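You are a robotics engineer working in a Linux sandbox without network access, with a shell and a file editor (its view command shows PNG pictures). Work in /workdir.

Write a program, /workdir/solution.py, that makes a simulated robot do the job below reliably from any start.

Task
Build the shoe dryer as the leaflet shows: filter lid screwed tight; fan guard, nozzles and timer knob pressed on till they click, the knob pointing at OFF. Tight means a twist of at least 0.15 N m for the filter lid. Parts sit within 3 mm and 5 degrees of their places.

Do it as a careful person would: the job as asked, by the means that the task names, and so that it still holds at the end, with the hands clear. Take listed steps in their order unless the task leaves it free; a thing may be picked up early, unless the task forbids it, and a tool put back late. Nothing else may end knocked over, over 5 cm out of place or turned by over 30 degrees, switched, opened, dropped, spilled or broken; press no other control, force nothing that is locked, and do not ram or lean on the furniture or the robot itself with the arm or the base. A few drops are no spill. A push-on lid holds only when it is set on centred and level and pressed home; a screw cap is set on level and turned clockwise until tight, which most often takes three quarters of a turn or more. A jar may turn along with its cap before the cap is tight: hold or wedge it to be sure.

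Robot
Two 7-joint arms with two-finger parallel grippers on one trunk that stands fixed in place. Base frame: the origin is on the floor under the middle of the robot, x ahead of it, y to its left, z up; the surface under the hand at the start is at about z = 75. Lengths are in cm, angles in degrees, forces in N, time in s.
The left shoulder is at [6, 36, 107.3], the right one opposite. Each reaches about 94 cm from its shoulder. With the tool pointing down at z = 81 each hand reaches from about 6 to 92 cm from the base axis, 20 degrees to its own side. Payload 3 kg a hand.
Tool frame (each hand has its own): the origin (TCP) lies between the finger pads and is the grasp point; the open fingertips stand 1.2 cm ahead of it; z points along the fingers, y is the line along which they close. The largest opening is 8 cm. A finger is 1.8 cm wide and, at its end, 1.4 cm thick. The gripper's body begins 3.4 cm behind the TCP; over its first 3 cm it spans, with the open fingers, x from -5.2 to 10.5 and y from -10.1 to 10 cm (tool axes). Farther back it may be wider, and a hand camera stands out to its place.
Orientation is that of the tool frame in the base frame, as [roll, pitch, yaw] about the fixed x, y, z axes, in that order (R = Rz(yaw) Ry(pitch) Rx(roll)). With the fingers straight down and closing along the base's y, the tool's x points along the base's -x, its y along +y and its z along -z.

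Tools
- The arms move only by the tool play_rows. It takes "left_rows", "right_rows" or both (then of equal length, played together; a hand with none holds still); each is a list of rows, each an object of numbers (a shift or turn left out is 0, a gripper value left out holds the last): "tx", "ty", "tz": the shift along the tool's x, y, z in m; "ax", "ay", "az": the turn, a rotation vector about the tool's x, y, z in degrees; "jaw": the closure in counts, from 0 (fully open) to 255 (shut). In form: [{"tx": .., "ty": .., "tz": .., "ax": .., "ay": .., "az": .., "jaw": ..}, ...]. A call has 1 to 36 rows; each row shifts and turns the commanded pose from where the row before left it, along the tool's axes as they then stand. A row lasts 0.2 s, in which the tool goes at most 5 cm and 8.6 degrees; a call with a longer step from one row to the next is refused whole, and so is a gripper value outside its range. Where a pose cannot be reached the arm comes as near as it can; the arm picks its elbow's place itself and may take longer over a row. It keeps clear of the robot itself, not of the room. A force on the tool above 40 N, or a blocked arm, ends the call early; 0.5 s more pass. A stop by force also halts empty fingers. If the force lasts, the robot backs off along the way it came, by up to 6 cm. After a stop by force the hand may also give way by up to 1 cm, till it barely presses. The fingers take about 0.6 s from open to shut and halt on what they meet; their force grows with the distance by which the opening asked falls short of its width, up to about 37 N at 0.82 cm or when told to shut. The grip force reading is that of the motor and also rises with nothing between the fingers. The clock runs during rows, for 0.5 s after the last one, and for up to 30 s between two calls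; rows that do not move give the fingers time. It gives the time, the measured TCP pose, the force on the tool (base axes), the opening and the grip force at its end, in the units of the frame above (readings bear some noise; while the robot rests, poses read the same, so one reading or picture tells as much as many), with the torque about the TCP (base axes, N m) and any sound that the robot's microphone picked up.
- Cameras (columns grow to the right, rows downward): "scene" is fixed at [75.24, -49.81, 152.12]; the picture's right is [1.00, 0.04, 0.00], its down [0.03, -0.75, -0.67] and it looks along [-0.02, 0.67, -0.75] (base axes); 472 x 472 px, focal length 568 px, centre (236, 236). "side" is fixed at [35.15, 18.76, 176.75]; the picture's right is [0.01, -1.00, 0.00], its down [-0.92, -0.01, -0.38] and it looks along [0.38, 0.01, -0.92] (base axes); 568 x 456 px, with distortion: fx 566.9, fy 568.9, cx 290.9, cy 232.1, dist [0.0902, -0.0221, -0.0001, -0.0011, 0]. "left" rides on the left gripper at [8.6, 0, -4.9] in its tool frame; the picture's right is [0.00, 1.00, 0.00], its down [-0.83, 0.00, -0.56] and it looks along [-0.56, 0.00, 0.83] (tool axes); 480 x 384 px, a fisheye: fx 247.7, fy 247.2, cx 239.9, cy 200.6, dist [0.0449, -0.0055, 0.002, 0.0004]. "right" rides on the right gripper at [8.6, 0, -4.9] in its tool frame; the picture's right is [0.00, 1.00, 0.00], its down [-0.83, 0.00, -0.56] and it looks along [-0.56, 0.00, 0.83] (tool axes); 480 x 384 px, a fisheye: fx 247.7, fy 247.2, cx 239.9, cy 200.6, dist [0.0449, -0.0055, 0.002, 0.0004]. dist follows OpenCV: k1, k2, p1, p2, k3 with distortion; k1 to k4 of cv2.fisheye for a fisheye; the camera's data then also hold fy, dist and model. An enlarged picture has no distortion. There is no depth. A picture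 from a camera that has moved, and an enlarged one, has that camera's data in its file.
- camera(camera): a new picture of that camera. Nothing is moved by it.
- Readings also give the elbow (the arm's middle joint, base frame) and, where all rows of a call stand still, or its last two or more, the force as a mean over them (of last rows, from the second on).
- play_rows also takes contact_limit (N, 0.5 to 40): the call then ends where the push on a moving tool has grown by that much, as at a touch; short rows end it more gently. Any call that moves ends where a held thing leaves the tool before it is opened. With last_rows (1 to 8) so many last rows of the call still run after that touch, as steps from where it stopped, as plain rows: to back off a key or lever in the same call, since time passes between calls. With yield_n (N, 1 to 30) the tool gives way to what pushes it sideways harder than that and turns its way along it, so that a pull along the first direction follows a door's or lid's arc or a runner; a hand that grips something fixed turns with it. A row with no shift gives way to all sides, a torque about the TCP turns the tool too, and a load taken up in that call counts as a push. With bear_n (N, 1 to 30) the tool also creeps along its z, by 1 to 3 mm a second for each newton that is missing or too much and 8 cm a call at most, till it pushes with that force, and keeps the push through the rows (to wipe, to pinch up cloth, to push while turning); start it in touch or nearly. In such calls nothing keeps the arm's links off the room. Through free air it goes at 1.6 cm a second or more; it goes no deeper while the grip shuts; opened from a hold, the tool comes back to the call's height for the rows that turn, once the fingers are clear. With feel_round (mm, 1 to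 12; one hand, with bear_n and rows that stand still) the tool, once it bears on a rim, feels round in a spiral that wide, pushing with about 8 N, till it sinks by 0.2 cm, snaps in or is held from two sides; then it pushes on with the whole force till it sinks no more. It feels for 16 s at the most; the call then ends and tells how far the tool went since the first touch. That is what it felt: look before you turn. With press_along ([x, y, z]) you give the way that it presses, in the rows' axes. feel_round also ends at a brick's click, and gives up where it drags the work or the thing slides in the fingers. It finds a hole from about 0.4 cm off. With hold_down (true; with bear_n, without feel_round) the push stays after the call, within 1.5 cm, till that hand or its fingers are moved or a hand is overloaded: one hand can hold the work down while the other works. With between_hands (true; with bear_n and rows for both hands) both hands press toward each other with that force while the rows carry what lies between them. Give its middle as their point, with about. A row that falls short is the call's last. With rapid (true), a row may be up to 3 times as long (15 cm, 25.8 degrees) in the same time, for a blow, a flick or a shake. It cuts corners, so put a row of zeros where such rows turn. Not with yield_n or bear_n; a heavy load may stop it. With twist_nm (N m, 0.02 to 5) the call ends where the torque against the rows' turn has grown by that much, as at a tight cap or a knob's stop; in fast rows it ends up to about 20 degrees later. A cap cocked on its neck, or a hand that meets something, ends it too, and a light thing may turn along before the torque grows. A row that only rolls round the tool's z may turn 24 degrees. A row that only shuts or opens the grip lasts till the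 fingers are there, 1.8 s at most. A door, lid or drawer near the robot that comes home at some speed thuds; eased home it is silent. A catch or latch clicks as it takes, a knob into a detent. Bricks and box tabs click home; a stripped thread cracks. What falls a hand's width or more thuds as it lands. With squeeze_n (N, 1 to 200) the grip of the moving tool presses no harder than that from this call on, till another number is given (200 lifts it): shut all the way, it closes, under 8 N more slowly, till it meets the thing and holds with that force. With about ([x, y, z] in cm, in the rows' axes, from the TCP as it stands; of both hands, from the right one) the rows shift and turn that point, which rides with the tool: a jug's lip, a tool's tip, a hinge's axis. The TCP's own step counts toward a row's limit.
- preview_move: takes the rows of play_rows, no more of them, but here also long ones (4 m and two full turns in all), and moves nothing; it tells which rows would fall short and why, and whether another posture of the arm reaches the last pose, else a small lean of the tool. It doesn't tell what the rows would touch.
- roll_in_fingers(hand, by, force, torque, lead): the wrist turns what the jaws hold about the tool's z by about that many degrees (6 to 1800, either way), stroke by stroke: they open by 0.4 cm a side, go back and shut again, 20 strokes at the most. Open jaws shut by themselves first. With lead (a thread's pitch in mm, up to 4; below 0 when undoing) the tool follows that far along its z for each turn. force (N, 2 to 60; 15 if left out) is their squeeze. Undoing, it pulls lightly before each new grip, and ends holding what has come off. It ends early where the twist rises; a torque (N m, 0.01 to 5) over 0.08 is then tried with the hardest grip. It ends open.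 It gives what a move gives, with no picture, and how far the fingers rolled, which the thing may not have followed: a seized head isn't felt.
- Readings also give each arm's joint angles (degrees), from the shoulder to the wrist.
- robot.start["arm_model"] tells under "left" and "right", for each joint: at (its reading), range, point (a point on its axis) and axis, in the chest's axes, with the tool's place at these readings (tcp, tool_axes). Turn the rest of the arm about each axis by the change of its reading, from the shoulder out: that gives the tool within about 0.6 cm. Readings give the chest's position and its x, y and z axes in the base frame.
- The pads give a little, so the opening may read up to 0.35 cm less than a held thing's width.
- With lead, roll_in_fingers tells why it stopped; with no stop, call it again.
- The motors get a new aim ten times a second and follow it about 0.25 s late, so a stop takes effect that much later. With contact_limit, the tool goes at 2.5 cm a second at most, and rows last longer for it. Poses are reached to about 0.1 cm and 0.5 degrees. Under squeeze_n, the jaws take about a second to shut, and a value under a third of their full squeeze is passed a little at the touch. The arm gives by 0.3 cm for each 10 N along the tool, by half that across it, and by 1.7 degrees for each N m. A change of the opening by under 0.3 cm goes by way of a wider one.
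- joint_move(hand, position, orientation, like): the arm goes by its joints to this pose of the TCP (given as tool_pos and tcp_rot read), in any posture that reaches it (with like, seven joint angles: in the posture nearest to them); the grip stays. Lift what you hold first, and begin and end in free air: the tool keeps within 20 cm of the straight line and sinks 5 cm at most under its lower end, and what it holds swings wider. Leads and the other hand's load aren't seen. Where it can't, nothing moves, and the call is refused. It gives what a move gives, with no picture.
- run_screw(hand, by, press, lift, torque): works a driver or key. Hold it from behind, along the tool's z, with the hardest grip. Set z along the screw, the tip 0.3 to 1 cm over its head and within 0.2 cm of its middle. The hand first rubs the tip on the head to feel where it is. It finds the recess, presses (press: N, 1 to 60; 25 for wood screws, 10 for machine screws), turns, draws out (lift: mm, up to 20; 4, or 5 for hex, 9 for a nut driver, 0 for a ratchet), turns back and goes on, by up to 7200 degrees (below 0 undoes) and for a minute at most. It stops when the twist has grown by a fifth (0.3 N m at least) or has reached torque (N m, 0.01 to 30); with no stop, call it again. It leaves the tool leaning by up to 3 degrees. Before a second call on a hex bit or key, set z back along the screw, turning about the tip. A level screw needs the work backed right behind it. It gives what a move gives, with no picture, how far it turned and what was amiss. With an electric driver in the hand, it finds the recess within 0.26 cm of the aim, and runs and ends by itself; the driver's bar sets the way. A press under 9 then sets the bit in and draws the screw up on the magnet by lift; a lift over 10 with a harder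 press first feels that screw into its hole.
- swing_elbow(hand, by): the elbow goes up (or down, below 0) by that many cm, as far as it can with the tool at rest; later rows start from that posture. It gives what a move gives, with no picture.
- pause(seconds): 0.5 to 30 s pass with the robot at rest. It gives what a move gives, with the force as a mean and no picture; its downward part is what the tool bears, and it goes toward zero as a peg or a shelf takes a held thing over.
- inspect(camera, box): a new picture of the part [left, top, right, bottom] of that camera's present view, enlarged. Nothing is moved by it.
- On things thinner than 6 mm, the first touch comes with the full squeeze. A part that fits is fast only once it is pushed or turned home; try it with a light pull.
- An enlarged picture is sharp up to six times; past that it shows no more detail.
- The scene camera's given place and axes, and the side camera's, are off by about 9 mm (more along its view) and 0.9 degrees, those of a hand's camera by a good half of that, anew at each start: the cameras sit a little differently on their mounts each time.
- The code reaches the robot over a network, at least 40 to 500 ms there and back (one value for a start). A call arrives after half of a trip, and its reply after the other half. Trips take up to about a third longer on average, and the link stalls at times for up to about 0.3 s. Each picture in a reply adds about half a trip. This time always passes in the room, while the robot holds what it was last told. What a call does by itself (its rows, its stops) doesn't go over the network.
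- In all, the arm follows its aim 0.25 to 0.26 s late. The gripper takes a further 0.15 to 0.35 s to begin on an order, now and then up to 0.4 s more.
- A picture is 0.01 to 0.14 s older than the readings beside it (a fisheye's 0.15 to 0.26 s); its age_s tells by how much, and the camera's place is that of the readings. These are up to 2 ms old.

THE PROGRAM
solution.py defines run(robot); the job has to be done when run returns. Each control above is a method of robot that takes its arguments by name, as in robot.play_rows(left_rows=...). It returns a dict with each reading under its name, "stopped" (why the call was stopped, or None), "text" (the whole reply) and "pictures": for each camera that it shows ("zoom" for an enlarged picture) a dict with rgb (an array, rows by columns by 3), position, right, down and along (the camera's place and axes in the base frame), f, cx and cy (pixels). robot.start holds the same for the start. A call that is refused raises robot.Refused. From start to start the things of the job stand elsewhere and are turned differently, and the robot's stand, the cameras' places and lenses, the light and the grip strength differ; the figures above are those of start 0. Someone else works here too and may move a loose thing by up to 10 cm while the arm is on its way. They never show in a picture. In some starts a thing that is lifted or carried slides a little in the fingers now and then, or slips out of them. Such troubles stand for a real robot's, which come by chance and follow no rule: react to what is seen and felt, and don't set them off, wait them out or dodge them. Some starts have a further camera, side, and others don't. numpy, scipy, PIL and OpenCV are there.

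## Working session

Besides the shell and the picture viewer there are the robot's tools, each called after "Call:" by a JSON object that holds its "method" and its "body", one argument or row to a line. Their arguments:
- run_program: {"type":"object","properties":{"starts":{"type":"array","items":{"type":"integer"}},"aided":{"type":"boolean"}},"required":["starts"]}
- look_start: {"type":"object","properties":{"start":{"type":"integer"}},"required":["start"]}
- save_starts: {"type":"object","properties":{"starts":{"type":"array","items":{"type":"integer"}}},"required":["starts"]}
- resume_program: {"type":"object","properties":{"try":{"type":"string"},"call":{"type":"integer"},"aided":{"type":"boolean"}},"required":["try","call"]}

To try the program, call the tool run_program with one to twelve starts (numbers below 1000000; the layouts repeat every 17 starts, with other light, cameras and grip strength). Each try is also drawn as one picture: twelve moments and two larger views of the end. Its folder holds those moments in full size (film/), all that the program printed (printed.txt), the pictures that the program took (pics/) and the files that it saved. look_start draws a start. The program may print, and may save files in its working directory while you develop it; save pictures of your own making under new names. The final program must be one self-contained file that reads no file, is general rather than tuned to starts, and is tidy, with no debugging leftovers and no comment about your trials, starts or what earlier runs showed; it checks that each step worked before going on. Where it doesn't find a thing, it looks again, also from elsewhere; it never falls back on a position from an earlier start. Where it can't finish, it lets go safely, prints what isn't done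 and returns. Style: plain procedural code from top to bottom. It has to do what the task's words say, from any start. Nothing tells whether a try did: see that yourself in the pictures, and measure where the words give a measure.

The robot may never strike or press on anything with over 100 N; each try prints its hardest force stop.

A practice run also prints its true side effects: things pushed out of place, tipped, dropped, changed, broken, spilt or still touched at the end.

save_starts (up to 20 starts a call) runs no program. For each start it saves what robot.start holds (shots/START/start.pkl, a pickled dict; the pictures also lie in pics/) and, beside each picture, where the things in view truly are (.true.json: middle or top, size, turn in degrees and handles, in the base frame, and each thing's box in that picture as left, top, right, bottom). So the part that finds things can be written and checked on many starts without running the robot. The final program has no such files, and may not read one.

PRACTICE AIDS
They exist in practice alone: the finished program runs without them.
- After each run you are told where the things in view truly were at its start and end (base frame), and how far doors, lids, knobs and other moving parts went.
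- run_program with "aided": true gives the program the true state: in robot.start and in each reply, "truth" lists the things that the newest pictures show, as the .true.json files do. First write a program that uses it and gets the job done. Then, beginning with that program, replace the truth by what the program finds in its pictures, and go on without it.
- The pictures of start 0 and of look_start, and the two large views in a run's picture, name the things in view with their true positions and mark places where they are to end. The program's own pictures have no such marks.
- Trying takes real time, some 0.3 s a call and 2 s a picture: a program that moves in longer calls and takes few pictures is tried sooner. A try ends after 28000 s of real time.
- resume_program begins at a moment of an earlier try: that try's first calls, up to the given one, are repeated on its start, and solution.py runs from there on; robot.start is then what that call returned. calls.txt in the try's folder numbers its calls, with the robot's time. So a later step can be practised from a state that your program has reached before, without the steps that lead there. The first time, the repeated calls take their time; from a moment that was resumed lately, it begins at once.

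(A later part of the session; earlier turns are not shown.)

```bash
cd /workdir; cat src/c_plan.py src/d_move.py
```

```text
# ---------------------------------------------------------------- room for the arm

TOOL_DOWN = np.diag([-1.0, 1.0, -1.0])
PAD = np.array([0.0, 0.0, 0.3])
HOVER = 7.0
DETOUR = 3.0  # the cost of setting a part down on the way, as against that of awkward poses


def tool_axes(lean, spin):
    """Tool orientations: spun about the vertical, then leant by a horizontal rotation vector."""
    return turn(lean) @ turn(np.multiply.outer(spin, UP)) @ TOOL_DOWN


def lean_and_spin(axes):
    back = -axes[..., 2]
    lean = unit(np.cross(UP, back)) * angle_between(UP, back)[..., None]
    upright = turn(-lean) @ axes
    return lean, np.degrees(np.arctan2(-upright[..., 1, 0], -upright[..., 0, 0]))


def tilted(spin, tilt):
    """The tool spun about the vertical and tilted towards its camera's side."""
    return turn(np.multiply.outer(spin, UP)) @ turn(np.multiply.outer(tilt, [0, -1, 0])) @ TOOL_DOWN


def arm_posture(hand, positions, axes):
    """Balls (middles, radii) round the wrist and forearm, and the cost of each pose for the joints."""
    side, finger = SIDES[hand], axes[..., 2]
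    flange = positions - 20.7 * finger
    forearm = flange - S.shoulder[hand]
    for _ in range(4):
        offset = unit(forearm - dot(forearm, finger)[:, None] * finger)
        wrist = flange - 8.8 * offset
        reach = np.linalg.norm(wrist - S.shoulder[hand], axis=1, keepdims=True)
        line = (wrist - S.shoulder[hand]) / reach
        droop = np.arccos(np.clip((reach ** 2 + 39.3 ** 2 - 32.7 ** 2) / (2 * reach * 39.3), -1, 1)) + 0.21
        forearm = line * np.cos(droop) + unit(line * line[:, 2:] - UP) * np.sin(droop)
    bulge = side * np.cross(finger, offset)
    twist = angle_between(bulge, side * np.cross(forearm, UP))
    roll = side * np.degrees(np.arctan2(-dot(offset, axes[..., 1]), -dot(offset, axes[..., 0])))
    roll = (roll + 225) % 360 - 225
    cost = (ramp(reach[:, 0], 67, 71) ** 2 + ramp(twist, 30, 70) + ramp(angle_between(forearm, finger), 30, 10)
            + 0.5 * ramp(abs(roll), 20, 200))
    middles = np.stack([wrist, wrist + 8 * bulge, wrist + 8 * bulge - 8 * forearm, wrist + 6 * bulge - 15 * forearm,
                        wrist + bulge - 23 * forearm, wrist + 4.4 * offset, flange, flange + 4 * finger, flange + 8 * finger], 1)
    beyond = middles - PARKED[-side]
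    possible = ((reach[:, 0] < 70.8) & (twist < 70) & (angle_between(forearm, finger) > 10) & (roll > -195) & (roll < 107)
                & ((beyond[..., 0] > 18) | (side * beyond[..., 1] > 22)).all(1))
    return middles, np.array([6.6, 6.2, 5.8, 6.0, 7.5, 6.0, 5.2, 4.9, 4.8]), np.where(possible, cost, np.inf)


def hand_points(opening, travel=0.0):
    """Points on the gripper's boxes, each with its margin, which is 0 on the fingers."""
    points = []
    for i, (low, high) in enumerate(hand_boxes(opening, travel)):
        ticks = [np.linspace(a, b, int(np.ceil((b - a) / (1.0 if i > 3 else 1.9))) + 1) for a, b in zip(low, high)]
        grid = np.stack(np.meshgrid(*ticks), -1).reshape(-1, 3)
        grid = grid[((grid == low) | (grid == high)).sum(1) + (grid[:, 2] == high[2]) >= 2 + (grid[:, 2] == low[2])]
        points.append(np.c_[grid, np.full(len(grid), 0.0 if i > 3 else 0.2)])
    return np.vstack(points)


def load_points(kind, hold):
    """Points on a held part in the tool frame, each with its margin, and room for it to slide down."""
    side = unit(np.cross(hold.axis, [0, 1, 0]))
    rim = turn(np.outer(np.arange(0, 360, 45), hold.axis)) @ side * width_of(kind) / 2
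    points = np.vstack([hold.foot + rim + level * hold.axis for level in np.arange(-1.5, height_of(kind), 1.5)])
    return np.c_[points, np.full(len(points), 0.3)]


def block(middle, top, radius=0.0, half=(0.0, 0.0), yaw=0.0, lean=0.0):
    """An obstacle: a box with rounded corners that reaches from the floor up to `top`."""
    return [middle[0], middle[1], top, radius, half[0], half[1], np.radians(yaw), np.tan(np.radians(lean))]


def part_block(part):
    radius, height = width_of(part.kind) / 2, height_of(part.kind)
    middle, level = middle_of(part.kind, part), np.hypot(*part.axis[:2])
    top = middle[2] + depth_of(part.kind, -part.axis)
    if level < 0.5:
        return block(middle, top, radius + level * height / 2)
    half = level * height / 2 + abs(part.axis[2]) * radius, radius
    return block(middle, top, 0, half, np.degrees(np.arctan2(part.axis[1], part.axis[0])))


def obstacles(parts):
    """These parts and, after them, all that stays in its place. The table comes last."""
    leaflet = S.leaflet[:2] + turn(S.leaflet[2] * UP)[:2, 0] * 14.5
    blocks = [block(leaflet, 104, 0, (15, LEAFLET_HALF + 2), S.leaflet[2], LEAFLET_LEAN), block((70, S.wall + 50), 300, 0, (99, 50))]
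    if S.base is not None:
        blocks += [block(S.base, DECK, 0.5, BASE_HALF - 0.5, S.base[2]), block(on_deck(STUD), DECK + 4.4, 0.6),
                   block(on_deck(FAN), DECK + 2.6, 0.6), block(on_deck(TIMER), DECK + 1.5, 0.6)]
        blocks += [block(on_deck(place), DECK + 2.45, 2.0) for place in SOCKETS]
    return np.array([part_block(part) for part in parts] + blocks + S.fixtures + [block((70, 20), TABLE, 0, (99, 99))])


def others(part):
    return [other for other in S.parts if other is not part]


def doubt(part, reason):
    """Forgets a part, so that it is looked for anew."""
    S.parts = others(part)
    raise Mishap(f"the {part.kind} {reason}")


def gaps(points, margins, blocks):
    """For each row of points, its least distance from each obstacle, as far as that is under 15."""
    least = np.full((len(points), len(blocks)), 15.0)
    x, y, z = np.moveaxis(points, -1, 0).astype(np.float32)
    lowest = z.min(0, initial=300) - margins
    for i, (bx, by, top, radius, half_x, half_y, yaw, lean) in enumerate(blocks.astype(np.float32)):
        near = lowest < top + 3
        dx, dy, above = x[:, near] - bx, y[:, near] - by, z[:, near] - top
        u = abs(dx * np.cos(yaw) + dy * np.sin(yaw) - lean * (z[:, near] - TABLE)) - half_x
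        v = abs(dy * np.cos(yaw) - dx * np.sin(yaw)) - half_y
        aside = np.sqrt(u.clip(0) ** 2 + v.clip(0) ** 2) + np.maximum(u, v).clip(None, 0) - radius
        gap = np.sqrt(aside.clip(0) ** 2 + above.clip(0) ** 2) + np.maximum(aside, above).clip(None, 0)
        least[:, i] = (gap - margins[near]).min(1, initial=15)
    return least


def room_round(hand, positions, axes, points, blocks, support=-np.inf):
    """The room that each tool pose leaves to each obstacle. The fingers may come close to what is
    no higher than `support`."""
    balls, radii, _ = arm_posture(hand, positions, axes)
    world, tips = positions[:, None] + points[:, :3] @ axes.transpose(0, 2, 1), points[:, 3] == 0
    above = world[:, tips, 2].min(1, keepdims=True) > support
    finger_room = gaps(world[:, tips], points[tips, 3], blocks) + 9 * above * (blocks[:, 2] < support + 0.7)
    return np.minimum.reduce([gaps(balls, radii, blocks), gaps(world[:, ~tips], points[~tips, 3], blocks), finger_room])


def aloft(positions, height, pull):
    """Positions raised to a height and drawn towards the table's front middle."""
    inward = unit(([45, 15, 0] - positions) * [1, 1, 0])
    return positions + pull * inward + (height - positions[..., 2:]) * UP


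def work_costs(hand, positions, axes, points, parts, support, rise, movable):
    """Cost of tool poses at which a part is taken or set down, coming from `rise` above, and for
    each the number of a loose part that has to be moved first, else -1."""
    cost = np.max([arm_posture(hand, at, axes)[2] for at in (positions, positions + rise * UP, aloft(positions, 101, 5))], 0)
    blocks, possible = obstacles(parts), np.isfinite(cost)
    room = np.zeros((len(cost), len(blocks)))
    room[possible] = room_round(hand, positions[possible], axes[possible], points, blocks, support)
    loose = np.r_[[movable and part.place is None for part in parts], np.zeros(room.shape[1] - len(parts))] > 0
    in_way = loose & (room < 0.3)
    left = np.where(in_way, 9, room).min(1)
    cost = np.where(left > 0.15, cost + 3 * ramp(left, 1.2, 0.15) ** 2 + DETOUR * in_way.sum(1), np.inf)
    return cost, np.where(in_way.any(1), np.where(in_way, room, 9).argmin(1), -1)


# ---------------------------------------------------------------- planning a transfer

def standing(part):
    return abs(part.axis[2]) > 0.97


def threaded(part, other):
    """Whether two parts share their upright axis."""
    return np.linalg.norm((part.foot - other.foot)[:2]) < 0.8 and min(part.axis[2], other.axis[2]) > 0.97


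def pick_options(hand, part, rolls=(0,), shift=0.0, square=True):
    """Ways to take a part. The hand is tilted about the closing line and rolled about the line across
    that. It stands `shift` off the part's middle, so that one finger draws it in. A grip that is not
    square to the part's axis only serves to carry it as it lies."""
    kind, width, height = part.kind, width_of(part.kind), height_of(part.kind)
    grips, tilts = JOINS[kind].grips, np.arange(-48, 49, 6)
    if part.axis[2] < 0.97:
        high = max(grips[-1], 1.6)
        grips, tilts = [high, height / 2, height - high], np.arange(-64, 65, 4 if square else 16)
    spins = np.arange(-180, 180, 6) + np.degrees(np.arctan2(part.axis[1], part.axis[0]))
    spin, tilt, roll, grip = (values.ravel() for values in np.meshgrid(spins, tilts, rolls, grips))
    axes = tilted(spin, tilt) @ turn(np.outer(roll, [1, 0, 0]))
    sideways, skew, inward = (part.axis @ axes).T
    overhang = np.where(inward < 0, height - grip, grip)
    most_skew = (0.25 if standing(part) else 0.05) if square else (0.6 if kind == "tube" else 1.1)
    usable = (abs(skew) < most_skew) & ((overhang < 3.2) | (abs(inward) < 0.5))
    axes, tilt, roll, grip, sideways, skew, inward = (v[usable] for v in (axes, tilt, roll, grip, sideways, skew, inward))
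    opening = min((width if square else np.hypot(width, height)) + 1.3 + 2 * abs(shift), 8.0)
    rise_x, rise_y, rise_z = abs(axes[:, 2].T)
    pads = part.foot + grip[:, None] * part.axis + shift * axes[:, :, 1] * [1, 1, 0]
    pads[:, 2] = np.maximum(pads[:, 2], part.level + 0.2 + 0.9 * (rise_x + rise_z) + (opening / 2 + 1.4) * rise_y)
    grip, chord = (pads - part.foot) @ part.axis, 0.9 / np.maximum(abs(sideways), abs(inward)).clip(0.7)
    overlap = np.minimum(height - grip, chord) + np.minimum(grip, chord) - width / 2 * abs(skew) * square
    positions, points = pads - axes @ PAD, hand_points(opening, opening - width)
    parts = [other for other in others(part) if not threaded(part, other)]
    cost, blocker = work_costs(hand, positions, axes, points, parts, part.level, HOVER, True)
    cost += (tilt / 35) ** 2 + abs(roll) / 10 + abs(shift) / 2 + 2 * abs(skew) + ramp(overlap, 1.3, 0.6)
    for tried in S.tried:
        if tried.hand == hand and np.linalg.norm(tried.middle - middle_of(kind, part)) < 1.5:
            cost += 1.5 * ramp(angle_between(axes[:, :, 0], tried.axes[:, 0]), 40, 0)
    return [Record(cost=cost[i], hand=hand, part=part, middle=middle_of(kind, part), position=positions[i], axes=axes[i],
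                   opening=opening, square=square, blocker=parts[blocker[i]] if blocker[i] >= 0 else None)
            for i in np.nonzero(np.isfinite(cost) & (overlap > 0.6))[0]]


def hold_of(pick, position, axes):
    """A part's pose in the frame of a tool that has closed on it there."""
    part, across = pick.part, np.array([1, 0, 1])
    foot, axis = (part.foot - position) @ axes, part.axis @ axes
    grip = dot(PAD - foot, axis)
    gripped, axis = (foot + grip * axis) * across, unit(axis * across) if pick.square else axis
    return Record(part=part, foot=gripped - grip * axis, axis=axis, arrow=part.arrow @ axes, opening=pick.opening)


def place_option(hand, hold, goal, near=None):
    """The cheapest way to bring a held part to a goal; turning away from the axes `near` costs more."""
    kind, leaning = hold.part.kind, TOOL_DOWN @ hold.axis
    hinge, polar = unit(np.cross(leaning, UP) + [0, 1e-9, 0]), angle_between(leaning, UP)
    spins = np.arange(-180, 180, 6 if goal.place else 12)
    if goal.arrow is not None:
        arrow = turn(hinge * polar) @ TOOL_DOWN @ hold.arrow
        spins = np.degrees([np.arctan2(goal.arrow[1], goal.arrow[0]) - np.arctan2(arrow[1], arrow[0])])
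    leans = [lean for lean in goal.leans if abs(polar - lean) < (3 if kind == "lid" and goal.place else 70)]
    if not leans:
        return Record(cost=np.inf)
    spin, lean, drop = (values.ravel() for values in np.meshgrid(spins, leans, [0] if goal.place else [0, 1.2]))
    axes = turn(np.outer(spin, UP)) @ turn(np.outer(polar - lean, hinge)) @ TOOL_DOWN
    middles = goal.foot + np.outer(depth_of(kind, axes @ hold.axis) + drop, UP)
    positions = middles - axes @ middle_of(kind, hold)
    parts = [other for other in others(hold.part) if not threaded(goal, other)]
    points = hand_points(hold.opening, hold.opening - width_of(kind))
    cost = work_costs(hand, positions, axes, points, parts, goal.foot[2], goal.rise, False)[0]
    cost += 2 * drop + abs(lean - goal.leans[0]) / (12 + 4 * width_of(kind) / height_of(kind))
    if goal.place is None:
        spine = middles[:, None] + (axes @ hold.axis)[:, None] * np.linspace(-0.5, 0.5, 5)[:, None] * height_of(kind)
        cost += 3 * ramp(gaps(spine, np.full(5, width_of(kind) / 2), obstacles(parts)[:-1]).min(1), 3, 0)
    if near is not None:
        cost += Rotation.from_matrix(axes @ near.T).magnitude() * 3
    best = cost.argmin()
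    return Record(cost=cost[best], position=positions[best], axes=axes[best])


def goal_for(kind, place):
    """Where a part is let go of. A collar slides down the rest of its tube by itself."""
    join = JOINS[kind]
    entry = 3.0 if kind == "collar" else join.entry
    return Record(place=place, foot=on_deck(place, join.seat + join.entry - entry), axis=UP, leans=[0], entry=entry,
                  rise=entry + 3.5, arrow=turn(S.base[2] * UP)[:, 0] if kind == "knob" else None)


def free_spots(part, leans):
    """Goals on the bare table in front of the base, the roomiest first. `leans` are the angles from
    upright at which the part may be set down there, the best first."""
    feet = np.array([(x, y, TABLE) for x in range(45, 60, 3) for y in range(-12, 43, 3)])
    room = gaps(feet[:, None], np.zeros(1), obstacles(others(part))[:-1]).min(1)
    spots = []
    for i in np.argsort(np.linalg.norm(feet - part.foot, axis=1) / 20 - np.minimum(room, 13)):
        if room[i] > 4 and all(np.linalg.norm(spot.foot - feet[i]) > 8 for spot in spots):
            spots.append(Record(place=None, foot=feet[i], axis=UP, leans=leans, rise=4.0, arrow=None))
    return spots[:5]


def best_transfer(picks, goals, limit=99):
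    """The cheapest of these picks that also brings its part to one of the goals for less than `limit`."""
    best, placings = None, {}
    for goal in goals:
        for pick in sorted(picks, key=lambda pick: pick.cost)[:600]:
            if pick.cost >= limit:
                break
            hold = hold_of(pick, pick.position, pick.axes)
            key = id(goal), pick.hand, *np.r_[hold.foot, hold.axis * 3, hold.arrow * 9 * (goal.arrow is not None)].round(1)
            if key not in placings:
                placings[key] = place_option(pick.hand, hold, goal).cost
            if pick.cost + placings[key] < limit:
                best, limit = Record(pick=pick, goal=goal), pick.cost + placings[key]
        limit -= 1.5 * (best is not None)
    return best


def plan_aside(part):
    """A transfer to a free spot that leaves a part upright or, failing that, easier to stand up: an
    upturned part is laid on its side, and one that lies in a tight corner is carried out as it lies."""
    polar, tipping = angle_between(part.axis, UP), np.degrees(np.arctan2(width_of(part.kind), height_of(part.kind)))
    aims = [(np.arange(0, 0.8 * tipping, 8), True)]
    if polar > 115:
        aims.append((np.arange(90, 90 + 0.8 * (90 - tipping), 8), True))
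    if polar > 45:
        aims += [([90 * round(polar / 90)], square) for square in (True, False)]
    for leans, square in aims:
        picks = [pick for hand in SIDES for pick in pick_options(hand, part, square=square)]
        plan = best_transfer(picks, free_spots(part, leans))
        if plan is None or plan.pick.cost > DETOUR:
            rolls = [-10, -5, 0, 5, 10] if standing(part) else [-21, -14, -7, 0, 7, 14, 21]
            shifts = (-1.8, 0, 1.8) if square and width_of(part.kind) < 3.2 else (0,)
            picks = [pick for hand in SIDES for shift in shifts for pick in pick_options(hand, part, rolls, shift, square)]
            plan = best_transfer(picks, free_spots(part, leans))
        if plan is not None:
            return plan


def plan_transfer(parts, goal):
    """The next transfer towards getting one of these parts to the goal: straight there, to a spot
    where it can be gripped anew, or of another part out of the way."""
    picks = [pick for part in parts if part.axis[2] > 0.999 for hand in SIDES for pick in pick_options(hand, part)]
    easiest = min(picks, key=lambda pick: pick.cost, default=Record(part=parts[0], cost=99))
    plan = best_transfer(picks, [goal], min(easiest.cost, DETOUR) + DETOUR + 1.5 + len(S.tried) / 2) or plan_aside(easiest.part)
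    for _ in range(3):
        if plan is None or plan.pick.blocker is None:
            break
        plan = plan_aside(plan.pick.blocker)
    if plan is None or plan.pick.blocker is not None:
        doubt(easiest.part, "cannot be taken from where it seems to be")
    return plan


# ---------------------------------------------------------------- moving

def call(control, **arguments):
    try:
        return getattr(S.robot, control)(**arguments)
    except S.robot.Refused as refusal:
        raise Mishap(f"{control} was refused: {refusal}")


def act(control, **arguments):
    S.reply = call(control, **arguments)
    heard = " ".join(line for line in S.reply["text"].split("\n") if line.startswith("heard"))
    if "snap" in heard or "pop" in heard:
        S.clicked = heard.rfind("snap") > heard.rfind("pop")
    return S.reply["stopped"]


def play(hand, rows, **options):
    return act("play_rows", **{hand + "_rows": rows}, **options)


def tool(hand):
    return np.array(S.reply[hand + "_tool_pos"]), Rotation.from_euler("xyz", S.reply[hand + "_tcp_rot"], degrees=True).as_matrix()


def opening_of(hand):
    return S.reply[hand + "_opening"]


def jaw(opening):
    return float(np.clip(255 * (1 - opening / 8), 0, 255))


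def check_grip(hand):
    if S.held and opening_of(hand) < S.held.width - 0.6:
        act("pause", seconds=1)
        S.held.width = opening_of(hand)
        if S.held.width < 0.8:
            lost, S.held = S.held.part, None
            S.parts = others(lost)
            raise Mishap(f"the {lost.kind} slipped out")


def leg(start, end, step, long_way=False):
    """Tool poses from one to another, between which place, lean and spin change evenly."""
    (lean, spin), (last_lean, last_spin) = lean_and_spin(start[1]), lean_and_spin(end[1])
    sweep = (last_spin - spin + 180) % 360 - 180
    sweep -= 360 * np.sign(sweep) * long_way
    count = max(np.linalg.norm(end[0] - start[0]) / step, (abs(sweep) + np.linalg.norm(last_lean - lean)) / 8)
    share = np.linspace(0, 1, int(count) + 2)
    return start[0] + np.outer(share, end[0] - start[0]), tool_axes(lean + np.outer(share, last_lean - lean), spin + share * sweep)


def move(hand, position, axes, step=4.0, opening=None, **options):
    """Goes in a straight line. Tells why it stopped short, if it did."""
    positions, frames = leg(tool(hand), (position, axes), step)
    shifts = np.einsum("nij,ni->nj", frames[:-1], np.diff(positions, axis=0)) / 100
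    turns = Rotation.from_matrix(frames[:-1].transpose(0, 2, 1) @ frames[1:]).as_rotvec(degrees=True)
    rows = [dict(zip(("tx", "ty", "tz", "ax", "ay", "az"), map(float, row))) for row in np.c_[shifts, turns]]
    if opening is not None:
        rows[0]["jaw"] = jaw(opening)
    for first in range(0, len(rows), 36):
        stopped = play(hand, rows[first:first + 36], **options)
        check_grip(hand)
        if stopped:
            return stopped


def go(hand, position, axes, **options):
    """A move that must get there."""
    stopped = move(hand, position, axes, **options)
    if stopped or np.linalg.norm(tool(hand)[0] - position) > 2.5 or angle_between(tool(hand)[1].T, axes.T).max() > 12:
        raise Mishap(f"the {hand} arm did not get there: {stopped}")


def shift_by(hand, way, limit):
    """A slow move that ends at a touch. Tells why it stopped short, if it did."""
    position, axes = tool(hand)
    return move(hand, position + way, axes, step=0.45, contact_limit=limit)


def steer(hand, position, axes, point, away, stages, tolerance):
    """Nears a pose from the side `away`, each stage that far from it, and makes up for the arm's errors
    at a point of the tool frame. Stages after the second are only run as needed. Tells of a touch."""
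    for i, distance in enumerate(stages):
        now, frame = tool(hand)
        error = position + axes @ point + distance * away - now - frame @ point
        aside, twist = error - dot(error, away) * away, Rotation.from_matrix(axes @ frame.T).as_rotvec(degrees=True)
        if i > 1 and np.linalg.norm(aside) < tolerance and np.linalg.norm(twist) < 0.9:
            break
        gain = 1.0 if i < 2 else 0.7
        aim = turn(gain * twist) @ frame
        if move(hand, now + (frame - aim) @ point + error - (1 - gain) * aside, aim, step=0.45, contact_limit=4):
            return True
    return False


def bulk(hand, opening):
    """Points on the hand and its load, and the obstacles to them."""
    points = hand_points(max(opening, opening_of(hand)))
    if S.held is None:
        return points, obstacles(S.parts)
    return np.vstack([points, load_points(S.held.part.kind, S.held)]), obstacles(others(S.held.part))


def route(hand, start, end, points, blocks):
    """Tool poses on the shortest way up, across and down that is clear and within reach."""
    needed = room_round(hand, *map(np.array, zip(start, end)), points, blocks).clip(None, 2.0).min(0) - 0.2
    routes = []
    for rise in (0, 3, 6, 10, 14, 18, 22, 27):
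        for pull in (0, 5, 12, 24):
            first, last = [(aloft(p, max(start[0][2], end[0][2]) + rise, pull), frame) for p, frame in (start, end)]
            for long_way in (False, True):
                stages = [(start, first, False), (first, last, long_way), (last, end, False)]
                routes.append([leg(a, b, 2.0, way) for a, b, way in stages if a is first or np.linalg.norm(a[0] - b[0]) > 0.5])
    best, fewest = None, 3
    for legs in sorted(routes, key=lambda legs: sum(len(positions) for positions, _ in legs)):
        poses = [np.concatenate(column) for column in zip(*legs)]
        awkward = np.isinf(arm_posture(hand, *poses)[2])
        faults = np.where(np.cumprod(awkward), 0.1, awkward).sum()
        if faults < fewest:
            faults += (room_round(hand, *poses, points, blocks) < needed).any(1).sum()
        if faults < fewest:
            best, fewest = legs, faults
        if faults == 0:
            break
    if best is None:
        raise Mishap(f"no clear way for the {hand} arm")
    return [(positions[i], frames[i]) for positions, frames in best
            for i in np.linspace(0, len(positions) - 1, len(positions) // 14 + 2).astype(int)[1:]]


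def raise_elbow(hand):
    """The room for the arm is reckoned with the elbow right over the line from shoulder to wrist."""
    position, axes = tool(hand)
    wrist = arm_posture(hand, position[None], axes[None])[0][0, 0]
    if abs(dot(S.reply[hand + "_elbow"] - S.shoulder[hand], unit(np.cross(wrist - S.shoulder[hand], UP)))) > 6:
        act("swing_elbow", hand=hand, by=15)


def travel(hand, position, axes, opening=None):
    """Goes anywhere, with the other arm out of the way."""
    if S.working not in (hand, None):
        park(S.working)
    S.working = hand
    for pose in route(hand, tool(hand), (position, axes), *bulk(hand, opening or 0)):
        go(hand, *pose, opening=opening)
        raise_elbow(hand)


def park(hand):
    travel(hand, PARKED[SIDES[hand]], TOOL_DOWN)
    S.working = None


def bear(hand, force, rows=4, **options):
    """Pushes straight down with this force."""
    return play(hand, [{}] * rows, bear_n=force, press_along=[float(v) for v in -tool(hand)[1][2]], **options)
```

```bash
cd /workdir; cat src/e_find.py 
```

```text
# ---------------------------------------------------------------- finding things

CAMERA = np.array([8.6, 0.0, -4.9])
OVERVIEW = ("left", np.array([66.0, 22.0, 108.0]), TOOL_DOWN)
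LEFT_VIEW = ("left", np.array([68.0, 48.0, 102.0]), TOOL_DOWN)
RIGHT_VIEW = ("right", np.array([68.0, -8.0, 102.0]), tilted(10, 0))
ALL_VIEWS = [(hand, np.array([x, y, 105.0]), tilted(spin, tilt)) for hand, x, y, spin, tilt in [
    ("left", 56, 18, 0, -10), ("left", 62, 48, 0, 0), ("left", 66, 50, -90, 0), ("left", 78, 34, -90, -20),
    ("left", 78, 18, -180, -10), ("right", 60, 2, 90, -20), ("right", 72, -6, 90, 0), ("right", 64, -10, 10, 0)]]


def look(hand):
    act("pause", seconds=0.5)
    return develop(call("camera", camera=hand)["pictures"][hand], hand, tool(hand), opening_of(hand))


def look_closely(pic, point, radius):
    """An enlarged picture round a point, from where `pic` was taken."""
    middle = project(pic, point)
    half = pic.focal[0] * radius / np.linalg.norm(point - pic.position) * np.array([1.25, 1.0])
    middle = np.clip(middle, half + 1, pic.layers.shape[1::-1] - half - 1)
    raw = call("inspect", camera=pic.hand, box=[float(v) for v in np.r_[middle - half, middle + half]])["pictures"]["zoom"]
    return develop(raw, pic.hand, pic.tool, opening_of(pic.hand))


def view_of(target, spin, roll, tilt, distance):
    """The tool pose from which its camera has a point well in view."""
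    axes = tilted(spin, tilt) @ turn(np.multiply.outer(roll, [1, 0, 0]))
    return target - axes @ CAMERA - np.asarray(distance)[..., None] * (axes @ [-0.37, 0, 0.93]), axes


def look_from(hand, position, axes):
    """A picture from this pose, or from as much higher as the hand needs to be clear."""
    positions = position + np.outer(np.arange(0, 16, 2), UP)
    frames = np.array([axes] * len(positions))
    room = room_round(hand, positions, frames, *bulk(hand, 8.0)).min(1) - 9 * np.isinf(arm_posture(hand, positions, frames)[2])
    travel(hand, positions[room.clip(None, 2.5).argmax()], axes, None if S.held else 8.0)
    return look(hand)


def look_at_base(hand):
    if hand == "left":
        return [look_from(hand, *view_of(on_deck((0, 0)), *angles)) for angles in ((-10, -22, 0, 24), (10, 22, 0, 24))]
    return [look_from(hand, *view_of(on_deck((-2, -6)), *angles)) for angles in ((0, -26, 0, 28), (40, 20, 22, 29))]


def look_at_part(part):
    """Two close pictures of a part from different sides."""
    middle = middle_of(part.kind, part)
    rim = middle + np.r_[np.eye(3), -np.eye(3)[:2]] * width_of(part.kind) / 2
    spin, tilt, distance = (v.ravel() for v in np.meshgrid(np.arange(-180, 180, 20), [-30, -15, 0, 12], [19, 23, 27, 32]))
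    positions, axes = view_of(middle, spin, 0 * spin, tilt, distance)
    eyes, costs, pics = positions + axes @ CAMERA, {}, []
    covered = np.array([hidden(eye, rim).mean() for eye in eyes])
    for hand in SIDES:
        room = room_round(hand, positions, axes, hand_points(8.0), obstacles(S.parts + [part])).min(1)
        joints = np.maximum(arm_posture(hand, positions, axes)[2], arm_posture(hand, aloft(positions, 104, 5), axes)[2])
        costs[hand] = joints + distance / 8 + 4 * covered + (tilt / 40) ** 2 + np.where(room < 2, np.inf, 0)
    for _ in range(2):
        hand = min(SIDES, key=lambda hand: costs[hand].min() + (hand != S.working))
        best = costs[hand].argmin()
        travel(hand, positions[best], axes[best], 8.0)
        pics.append(look(hand))
        costs = {hand: cost + 5 * ramp(angle_between(eyes - middle, eyes[best] - middle), 45, 0) for hand, cost in costs.items()}
    return pics


def find_base():
    """Finds the base's place to a few millimetres. Gives the picture."""
    for shift in ((0, 0, 0), (-6, -10, 4), (-6, 12, 4), (8, 0, 0)):
        pic = look_from(OVERVIEW[0], OVERVIEW[1] + shift, OVERVIEW[2])
        base, match = match_base(pic)
        if match > 0.5:
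            move_base(base if S.base is None or np.linalg.norm((base - S.base) * [1, 1, 0.25]) > 1 else S.base)
            balance(pic)
            return pic
    raise Mishap("the base is not in sight")


def follow_base():
    pics = [find_base()] + look_at_base("left")
    if fit_base(pics, (0.8, 0.45, 0.3, 0.2, 0.12), False) < 0.25:
        raise Mishap("the base's marks do not fit the pictures")
    S.base_known = True


def get_bearings():
    """Finds the base, the wall, the leaflet and the parts, and measures the cameras' mounts on the base."""
    pics = [find_base()]
    S.leaflet = match_leaflet(pics)[0]
    pics += look_at_base("left") + [look_from(*LEFT_VIEW), look_from(*RIGHT_VIEW)] + look_at_base("right")
    if fit_base(pics[:3] + pics[5:], (1.2, 0.8, 0.45, 0.3, 0.2, 0.12, 0.1), True) < 0.6:
        raise Mishap("the base's marks do not fit the pictures")
    S.leaflet = match_leaflet(pics[:5])[0]
    wall, match = match_wall(pics[3:4])
    S.wall = wall[1] if match > 0.6 else S.wall
    find_standing_parts(pics)
    S.fixtures = []
    for side in (1, -1):
        on_tray = [part for part in S.parts if part.level == TRAY and side * (part.foot[1] - S.base[1]) > 0]
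        for parts, top, rim in ((on_tray, TRAY, 4.3), ([part for part in on_tray if part.kind == "tube"], TRAY + 2.8, 2.3)):
            if parts:
                middle, size, yaw = cv2.minAreaRect(np.array([part.foot[:2] for part in parts], np.float32))
                S.fixtures.append(block(middle, top, 0, np.array(size) / 2 + rim, yaw))


def missing(kind):
    return len(JOINS[kind].places) - sum(part.kind == kind for part in S.parts)


def new_part(kind, foot, axis):
    level = foot[2] + height_of(kind) / 2 * axis[2] - depth_of(kind, axis)
    return Record(kind=kind, foot=foot, axis=axis, level=level, arrow=np.array([1.0, 0, 0]), place=None)


def level_under(pics, kind, foot):
    """The height of what a part stands on: the deck, a wooden tray or the table."""
    if over_deck(foot):
        return DECK
    ring = np.r_[foot[:2], TRAY] + turn(np.outer(np.arange(0, 360, 10), UP))[:, 0] * (width_of(kind) / 2 + 0.5)
    red, _, blue = np.log(np.concatenate([colours(pic, ring) for pic in pics]) + 0.04).T
    return TRAY if (red - blue > 0.35).sum() > 0.4 * (abs(red - blue) < 0.25).sum() else TABLE


def locate(part, pics):
    """Fits the place and heading of a part that is at rest. Gives the share of its outline that was seen."""
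    ways = np.diag([0.4, 0.4, 0.001]), np.diag([0.001, 0, 4])[::2], height_of(part.kind) / 2
    feet = part.foot + 0.6 * np.array([(0, 0, 0), (1, 0, 0), (-1, 0, 0), (0, 1, 0), (0, -1, 0)])
    found = max((fit(pics, part.kind, foot, part.axis, *ways) for foot in feet), key=lambda found: found.support)
    part.foot, part.axis = found.foot, part.axis if standing(part) else found.axis
    return found.share


def ring_light(pic, centre, axis):
    """The brightness on circles round a centre, a row for each millimetre of radius."""
    spokes = turn(np.outer(np.arange(0, 360, 10), axis)) @ unit(np.cross(axis, [0.6, 0.8, 0.001]))
    return np.nan_to_num(colours(pic, centre + np.multiply.outer(np.arange(28) / 10, spokes)).mean(-1))


def towards_top(pics, kind, pose):
    """A pose's axis, reversed if the ends of the part show that its top is the other way. The lid has a hole
    underneath; on top the knob has its arrow, the collar its trough and the guard its grille."""
    middle = middle_of(kind, pose)
    pic = max(pics, key=lambda pic: abs(dot(unit(pic.position - middle), pose.axis)))
    axis = pose.axis * np.sign(dot(pic.position - middle, pose.axis))
    near, far = (ring_light(pic, middle + end * height_of(kind) * axis, axis) for end in (0.5, -0.5))
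    is_top = {"lid": near[:3].mean() > 0.75 * near[9:18].mean(),
              "knob": np.percentile(near[4:12], 90) > 1.9 * np.median(near[4:12]),
              "collar": near[[15, 27]].mean() > 1.3 * near[18:24].mean(),
              "guard": abs(np.diff(near[:22].mean(1), 2)).mean() > 1.6 * abs(np.diff(far[:22].mean(1), 2)).mean(),
              "tube": axis[2] > 0, "filter": axis[2] > 0}
    return pose.axis if kind not in is_top else axis if is_top[kind] else -axis


def find_arrow(pic, foot, axis):
    """The way in which the white triangle on the knob points, and how well it matches."""
    ticks = np.arange(-1.8, 1.81, 0.04)
    u, v = np.meshgrid(ticks, ticks, indexing="ij")
    first = unit(np.cross([0, 1, 0], axis))
    frame = np.array([first, np.cross(axis, first)])
    light = colours(pic, foot + height_of("knob") * axis + np.dstack([u, v]) @ frame).min(-1)
    on_top = (np.hypot(u, v) < 1.4) & np.isfinite(light)
    if on_top.sum() < 2000:
        return first, 0.0
    light = np.where(on_top, light, np.median(light[on_top])).astype(np.float32)
    angles, scores = np.radians(np.arange(0, 360, 1.0)), []
    for c, s in zip(np.cos(angles), np.sin(angles)):
        along, across = (c * u + s * v)[6:-6, 6:-6], (c * v - s * u)[6:-6, 6:-6]
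        triangle = ramp(np.minimum(along + 0.1, 0.93 * (0.565 * (1.3 - along) / 1.4 - abs(across))), -0.04, 0.04)
        scores.append(cv2.matchTemplate(light, triangle.astype(np.float32), cv2.TM_CCOEFF_NORMED).max())
    best = angles[np.argmax(scores)]
    return np.array([np.cos(best), np.sin(best)]) @ frame, max(scores)


def read_arrow(pic, foot, axis):
    return find_arrow(look_closely(pic, foot + height_of("knob") * axis, 2.2), foot, axis)


def table_grid():
    """Places all over the table, each at the height of what lies there."""
    feet = np.stack(np.meshgrid(np.arange(38, 102, 0.4), np.arange(-22, S.wall - 1, 0.4), [TRAY - 0.2]), -1).reshape(-1, 3)
    feet[over_deck(feet), 2] = DECK
    return feet[gaps(feet[:, None], np.zeros(1), obstacles([])[:1])[:, 0] > 3]


def find_standing_parts(pics):
    S.parts, feet, found = [], table_grid(), []
    feet = feet[~over_deck(feet)]
    for kind in JOINS:
        for _, foot, _ in search(pics, kind, feet + height_of(kind) / 2 * UP, np.tile(UP, (len(feet), 1)), missing(kind) + 4):
            near = sorted(pics, key=lambda pic: np.linalg.norm(pic.position - foot))[:4]
            part = new_part(kind, np.r_[foot[:2], level_under(near, kind, foot)], UP)
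            share = locate(part, near)
            found.append(((rate(near, kind, part.foot[None], part.axis[None])[0] + 0.3 * share) * (share > 0.42), part))
    for rating, part in sorted(found, key=lambda entry: -entry[0]):
        clash = any(np.linalg.norm((part.foot - other.foot)[:2]) < (width_of(part.kind) + width_of(other.kind)) / 2 - 0.5
                    for other in S.parts)
        if rating > 0.5 and missing(part.kind) and not clash:
            S.parts.append(part)
            if part.kind == "knob":
                part.arrow = max((find_arrow(pic, part.foot, UP) for pic in pics), key=lambda arrow: arrow[1])[0]


def in_free_space(kind, middles):
    """Whether a part may have its middle here: clear of all things, or over a place that is meant for it."""
    over_place = [np.linalg.norm((middles - on_deck(place))[:, :2], axis=1) < 0.8 for place in free_places(kind)]
    clear = gaps(middles[:, None], np.zeros(1), obstacles(S.parts)).min(1) > 0.4
    return clear | np.any(over_place, 0) & (middles[:, 2] > DECK + JOINS[kind].seat)


def search_anyhow(pics, kind, feet, count, limit):
    """Searches for a part that lies, stands or leans near these places, or sits on its mate."""
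    axes = unit(S.random.normal(size=(count, 3)) * S.random.choice([[1, 1, 0.02], [1, 1, 1], [0.02, 0.02, 1]], count))
    middles = S.random.choice(feet, count) + np.outer(depth_of(kind, axes) + S.random.exponential(0.9, count) - 0.3, UP)
    free = in_free_space(kind, middles)
    seated = [on_deck(place, JOINS[kind].seat + height_of(kind) / 2 + rise) for place in free_places(kind) for rise in (0, 0.6)]
    return search(pics, kind, np.vstack([middles[free], *seated]), np.vstack([axes[free], *[UP] * len(seated)]), limit, 5)


def free_places(kind):
    return [place for place in JOINS[kind].places if not any((part.kind, part.place) == (kind, place) for part in S.parts)]


def fit_freely(pics, kind, middle, axis, lean):
    side = unit(np.cross(axis, [0.6, 0.8, 0.001]))
    return fit(pics, kind, middle - height_of(kind) / 2 * axis, axis, np.eye(3) * 0.4,
               np.array([side, np.cross(axis, side)]) * lean, height_of(kind) / 2)


def times_studied(guess):
    return sum(other.kind == guess.kind and np.linalg.norm(middle_of(other.kind, other) - middle_of(guess.kind, guess)) < 3
               for other in S.studied)


def study(guess):
    """Looks closely where a part seems to be and, if it is there, adds it to the known ones."""
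    S.studied.append(guess)
    kind, pics, feet = guess.kind, look_at_part(guess), table_grid()
    near = feet[np.linalg.norm((feet - middle_of(kind, guess))[:, :2], axis=1) < 3 + height_of(kind) / 4]
    poses = [guess] + [new_part(kind, foot, axis) for _, foot, axis in search_anyhow(pics, kind, near, 20000, 2) if len(near)]
    free, flat = (max((fit_freely(pics, kind, middle_of(kind, pose), sign * axis, lean)
                       for pose in poses for axis in axes(pose) for sign in (1, -1)), key=lambda found: found.support)
                  for axes, lean in ((lambda pose: (pose.axis, UP), 8), (lambda pose: (UP,), 0.001)))
    best = flat if flat.support > 0.8 * free.support - 10 else free
    middle, axis = middle_of(kind, best), towards_top(pics, kind, best)
    known = kind != "guard" and any(np.linalg.norm(middle - middle_of(other.kind, other)) < 1.2 for other in S.parts)
    if best.share < 0.55 or known:
        return
    part = new_part(kind, middle - height_of(kind) / 2 * axis, axis)
    level = level_under(pics, kind, middle)
    if best is flat and abs(level - part.level) < 0.4:
        part.foot, part.level = part.foot + (level - part.level) * UP, level
        locate(part, pics)
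    if kind == "knob":
        part.arrow = find_arrow(pics[1], part.foot, axis)[0]
    S.parts.append(part)


def survey():
    """Looks over the whole table and finds the parts that are not where they were."""
    views = ALL_VIEWS if S.working != "right" else ALL_VIEWS[::-1]
    pics = [look_from(hand, position + S.random.uniform(-2, 2, 3), axes) for hand, position, axes in views]
    S.parts = [part for part in S.parts if part.place or rate(pics, part.kind, part.foot[None], part.axis[None])[0] > 0.35]
    for kind in filter(missing, JOINS):
        guesses = [(rating, new_part(kind, foot, axis)) for rating, foot, axis in search_anyhow(pics, kind, table_grid(), 250000, 10)]
        guesses.sort(key=lambda guess: 0.1 * times_studied(guess[1]) - guess[0])
        for _, guess in guesses[:missing(kind) + 2]:
            if missing(kind):
                study(guess)
```

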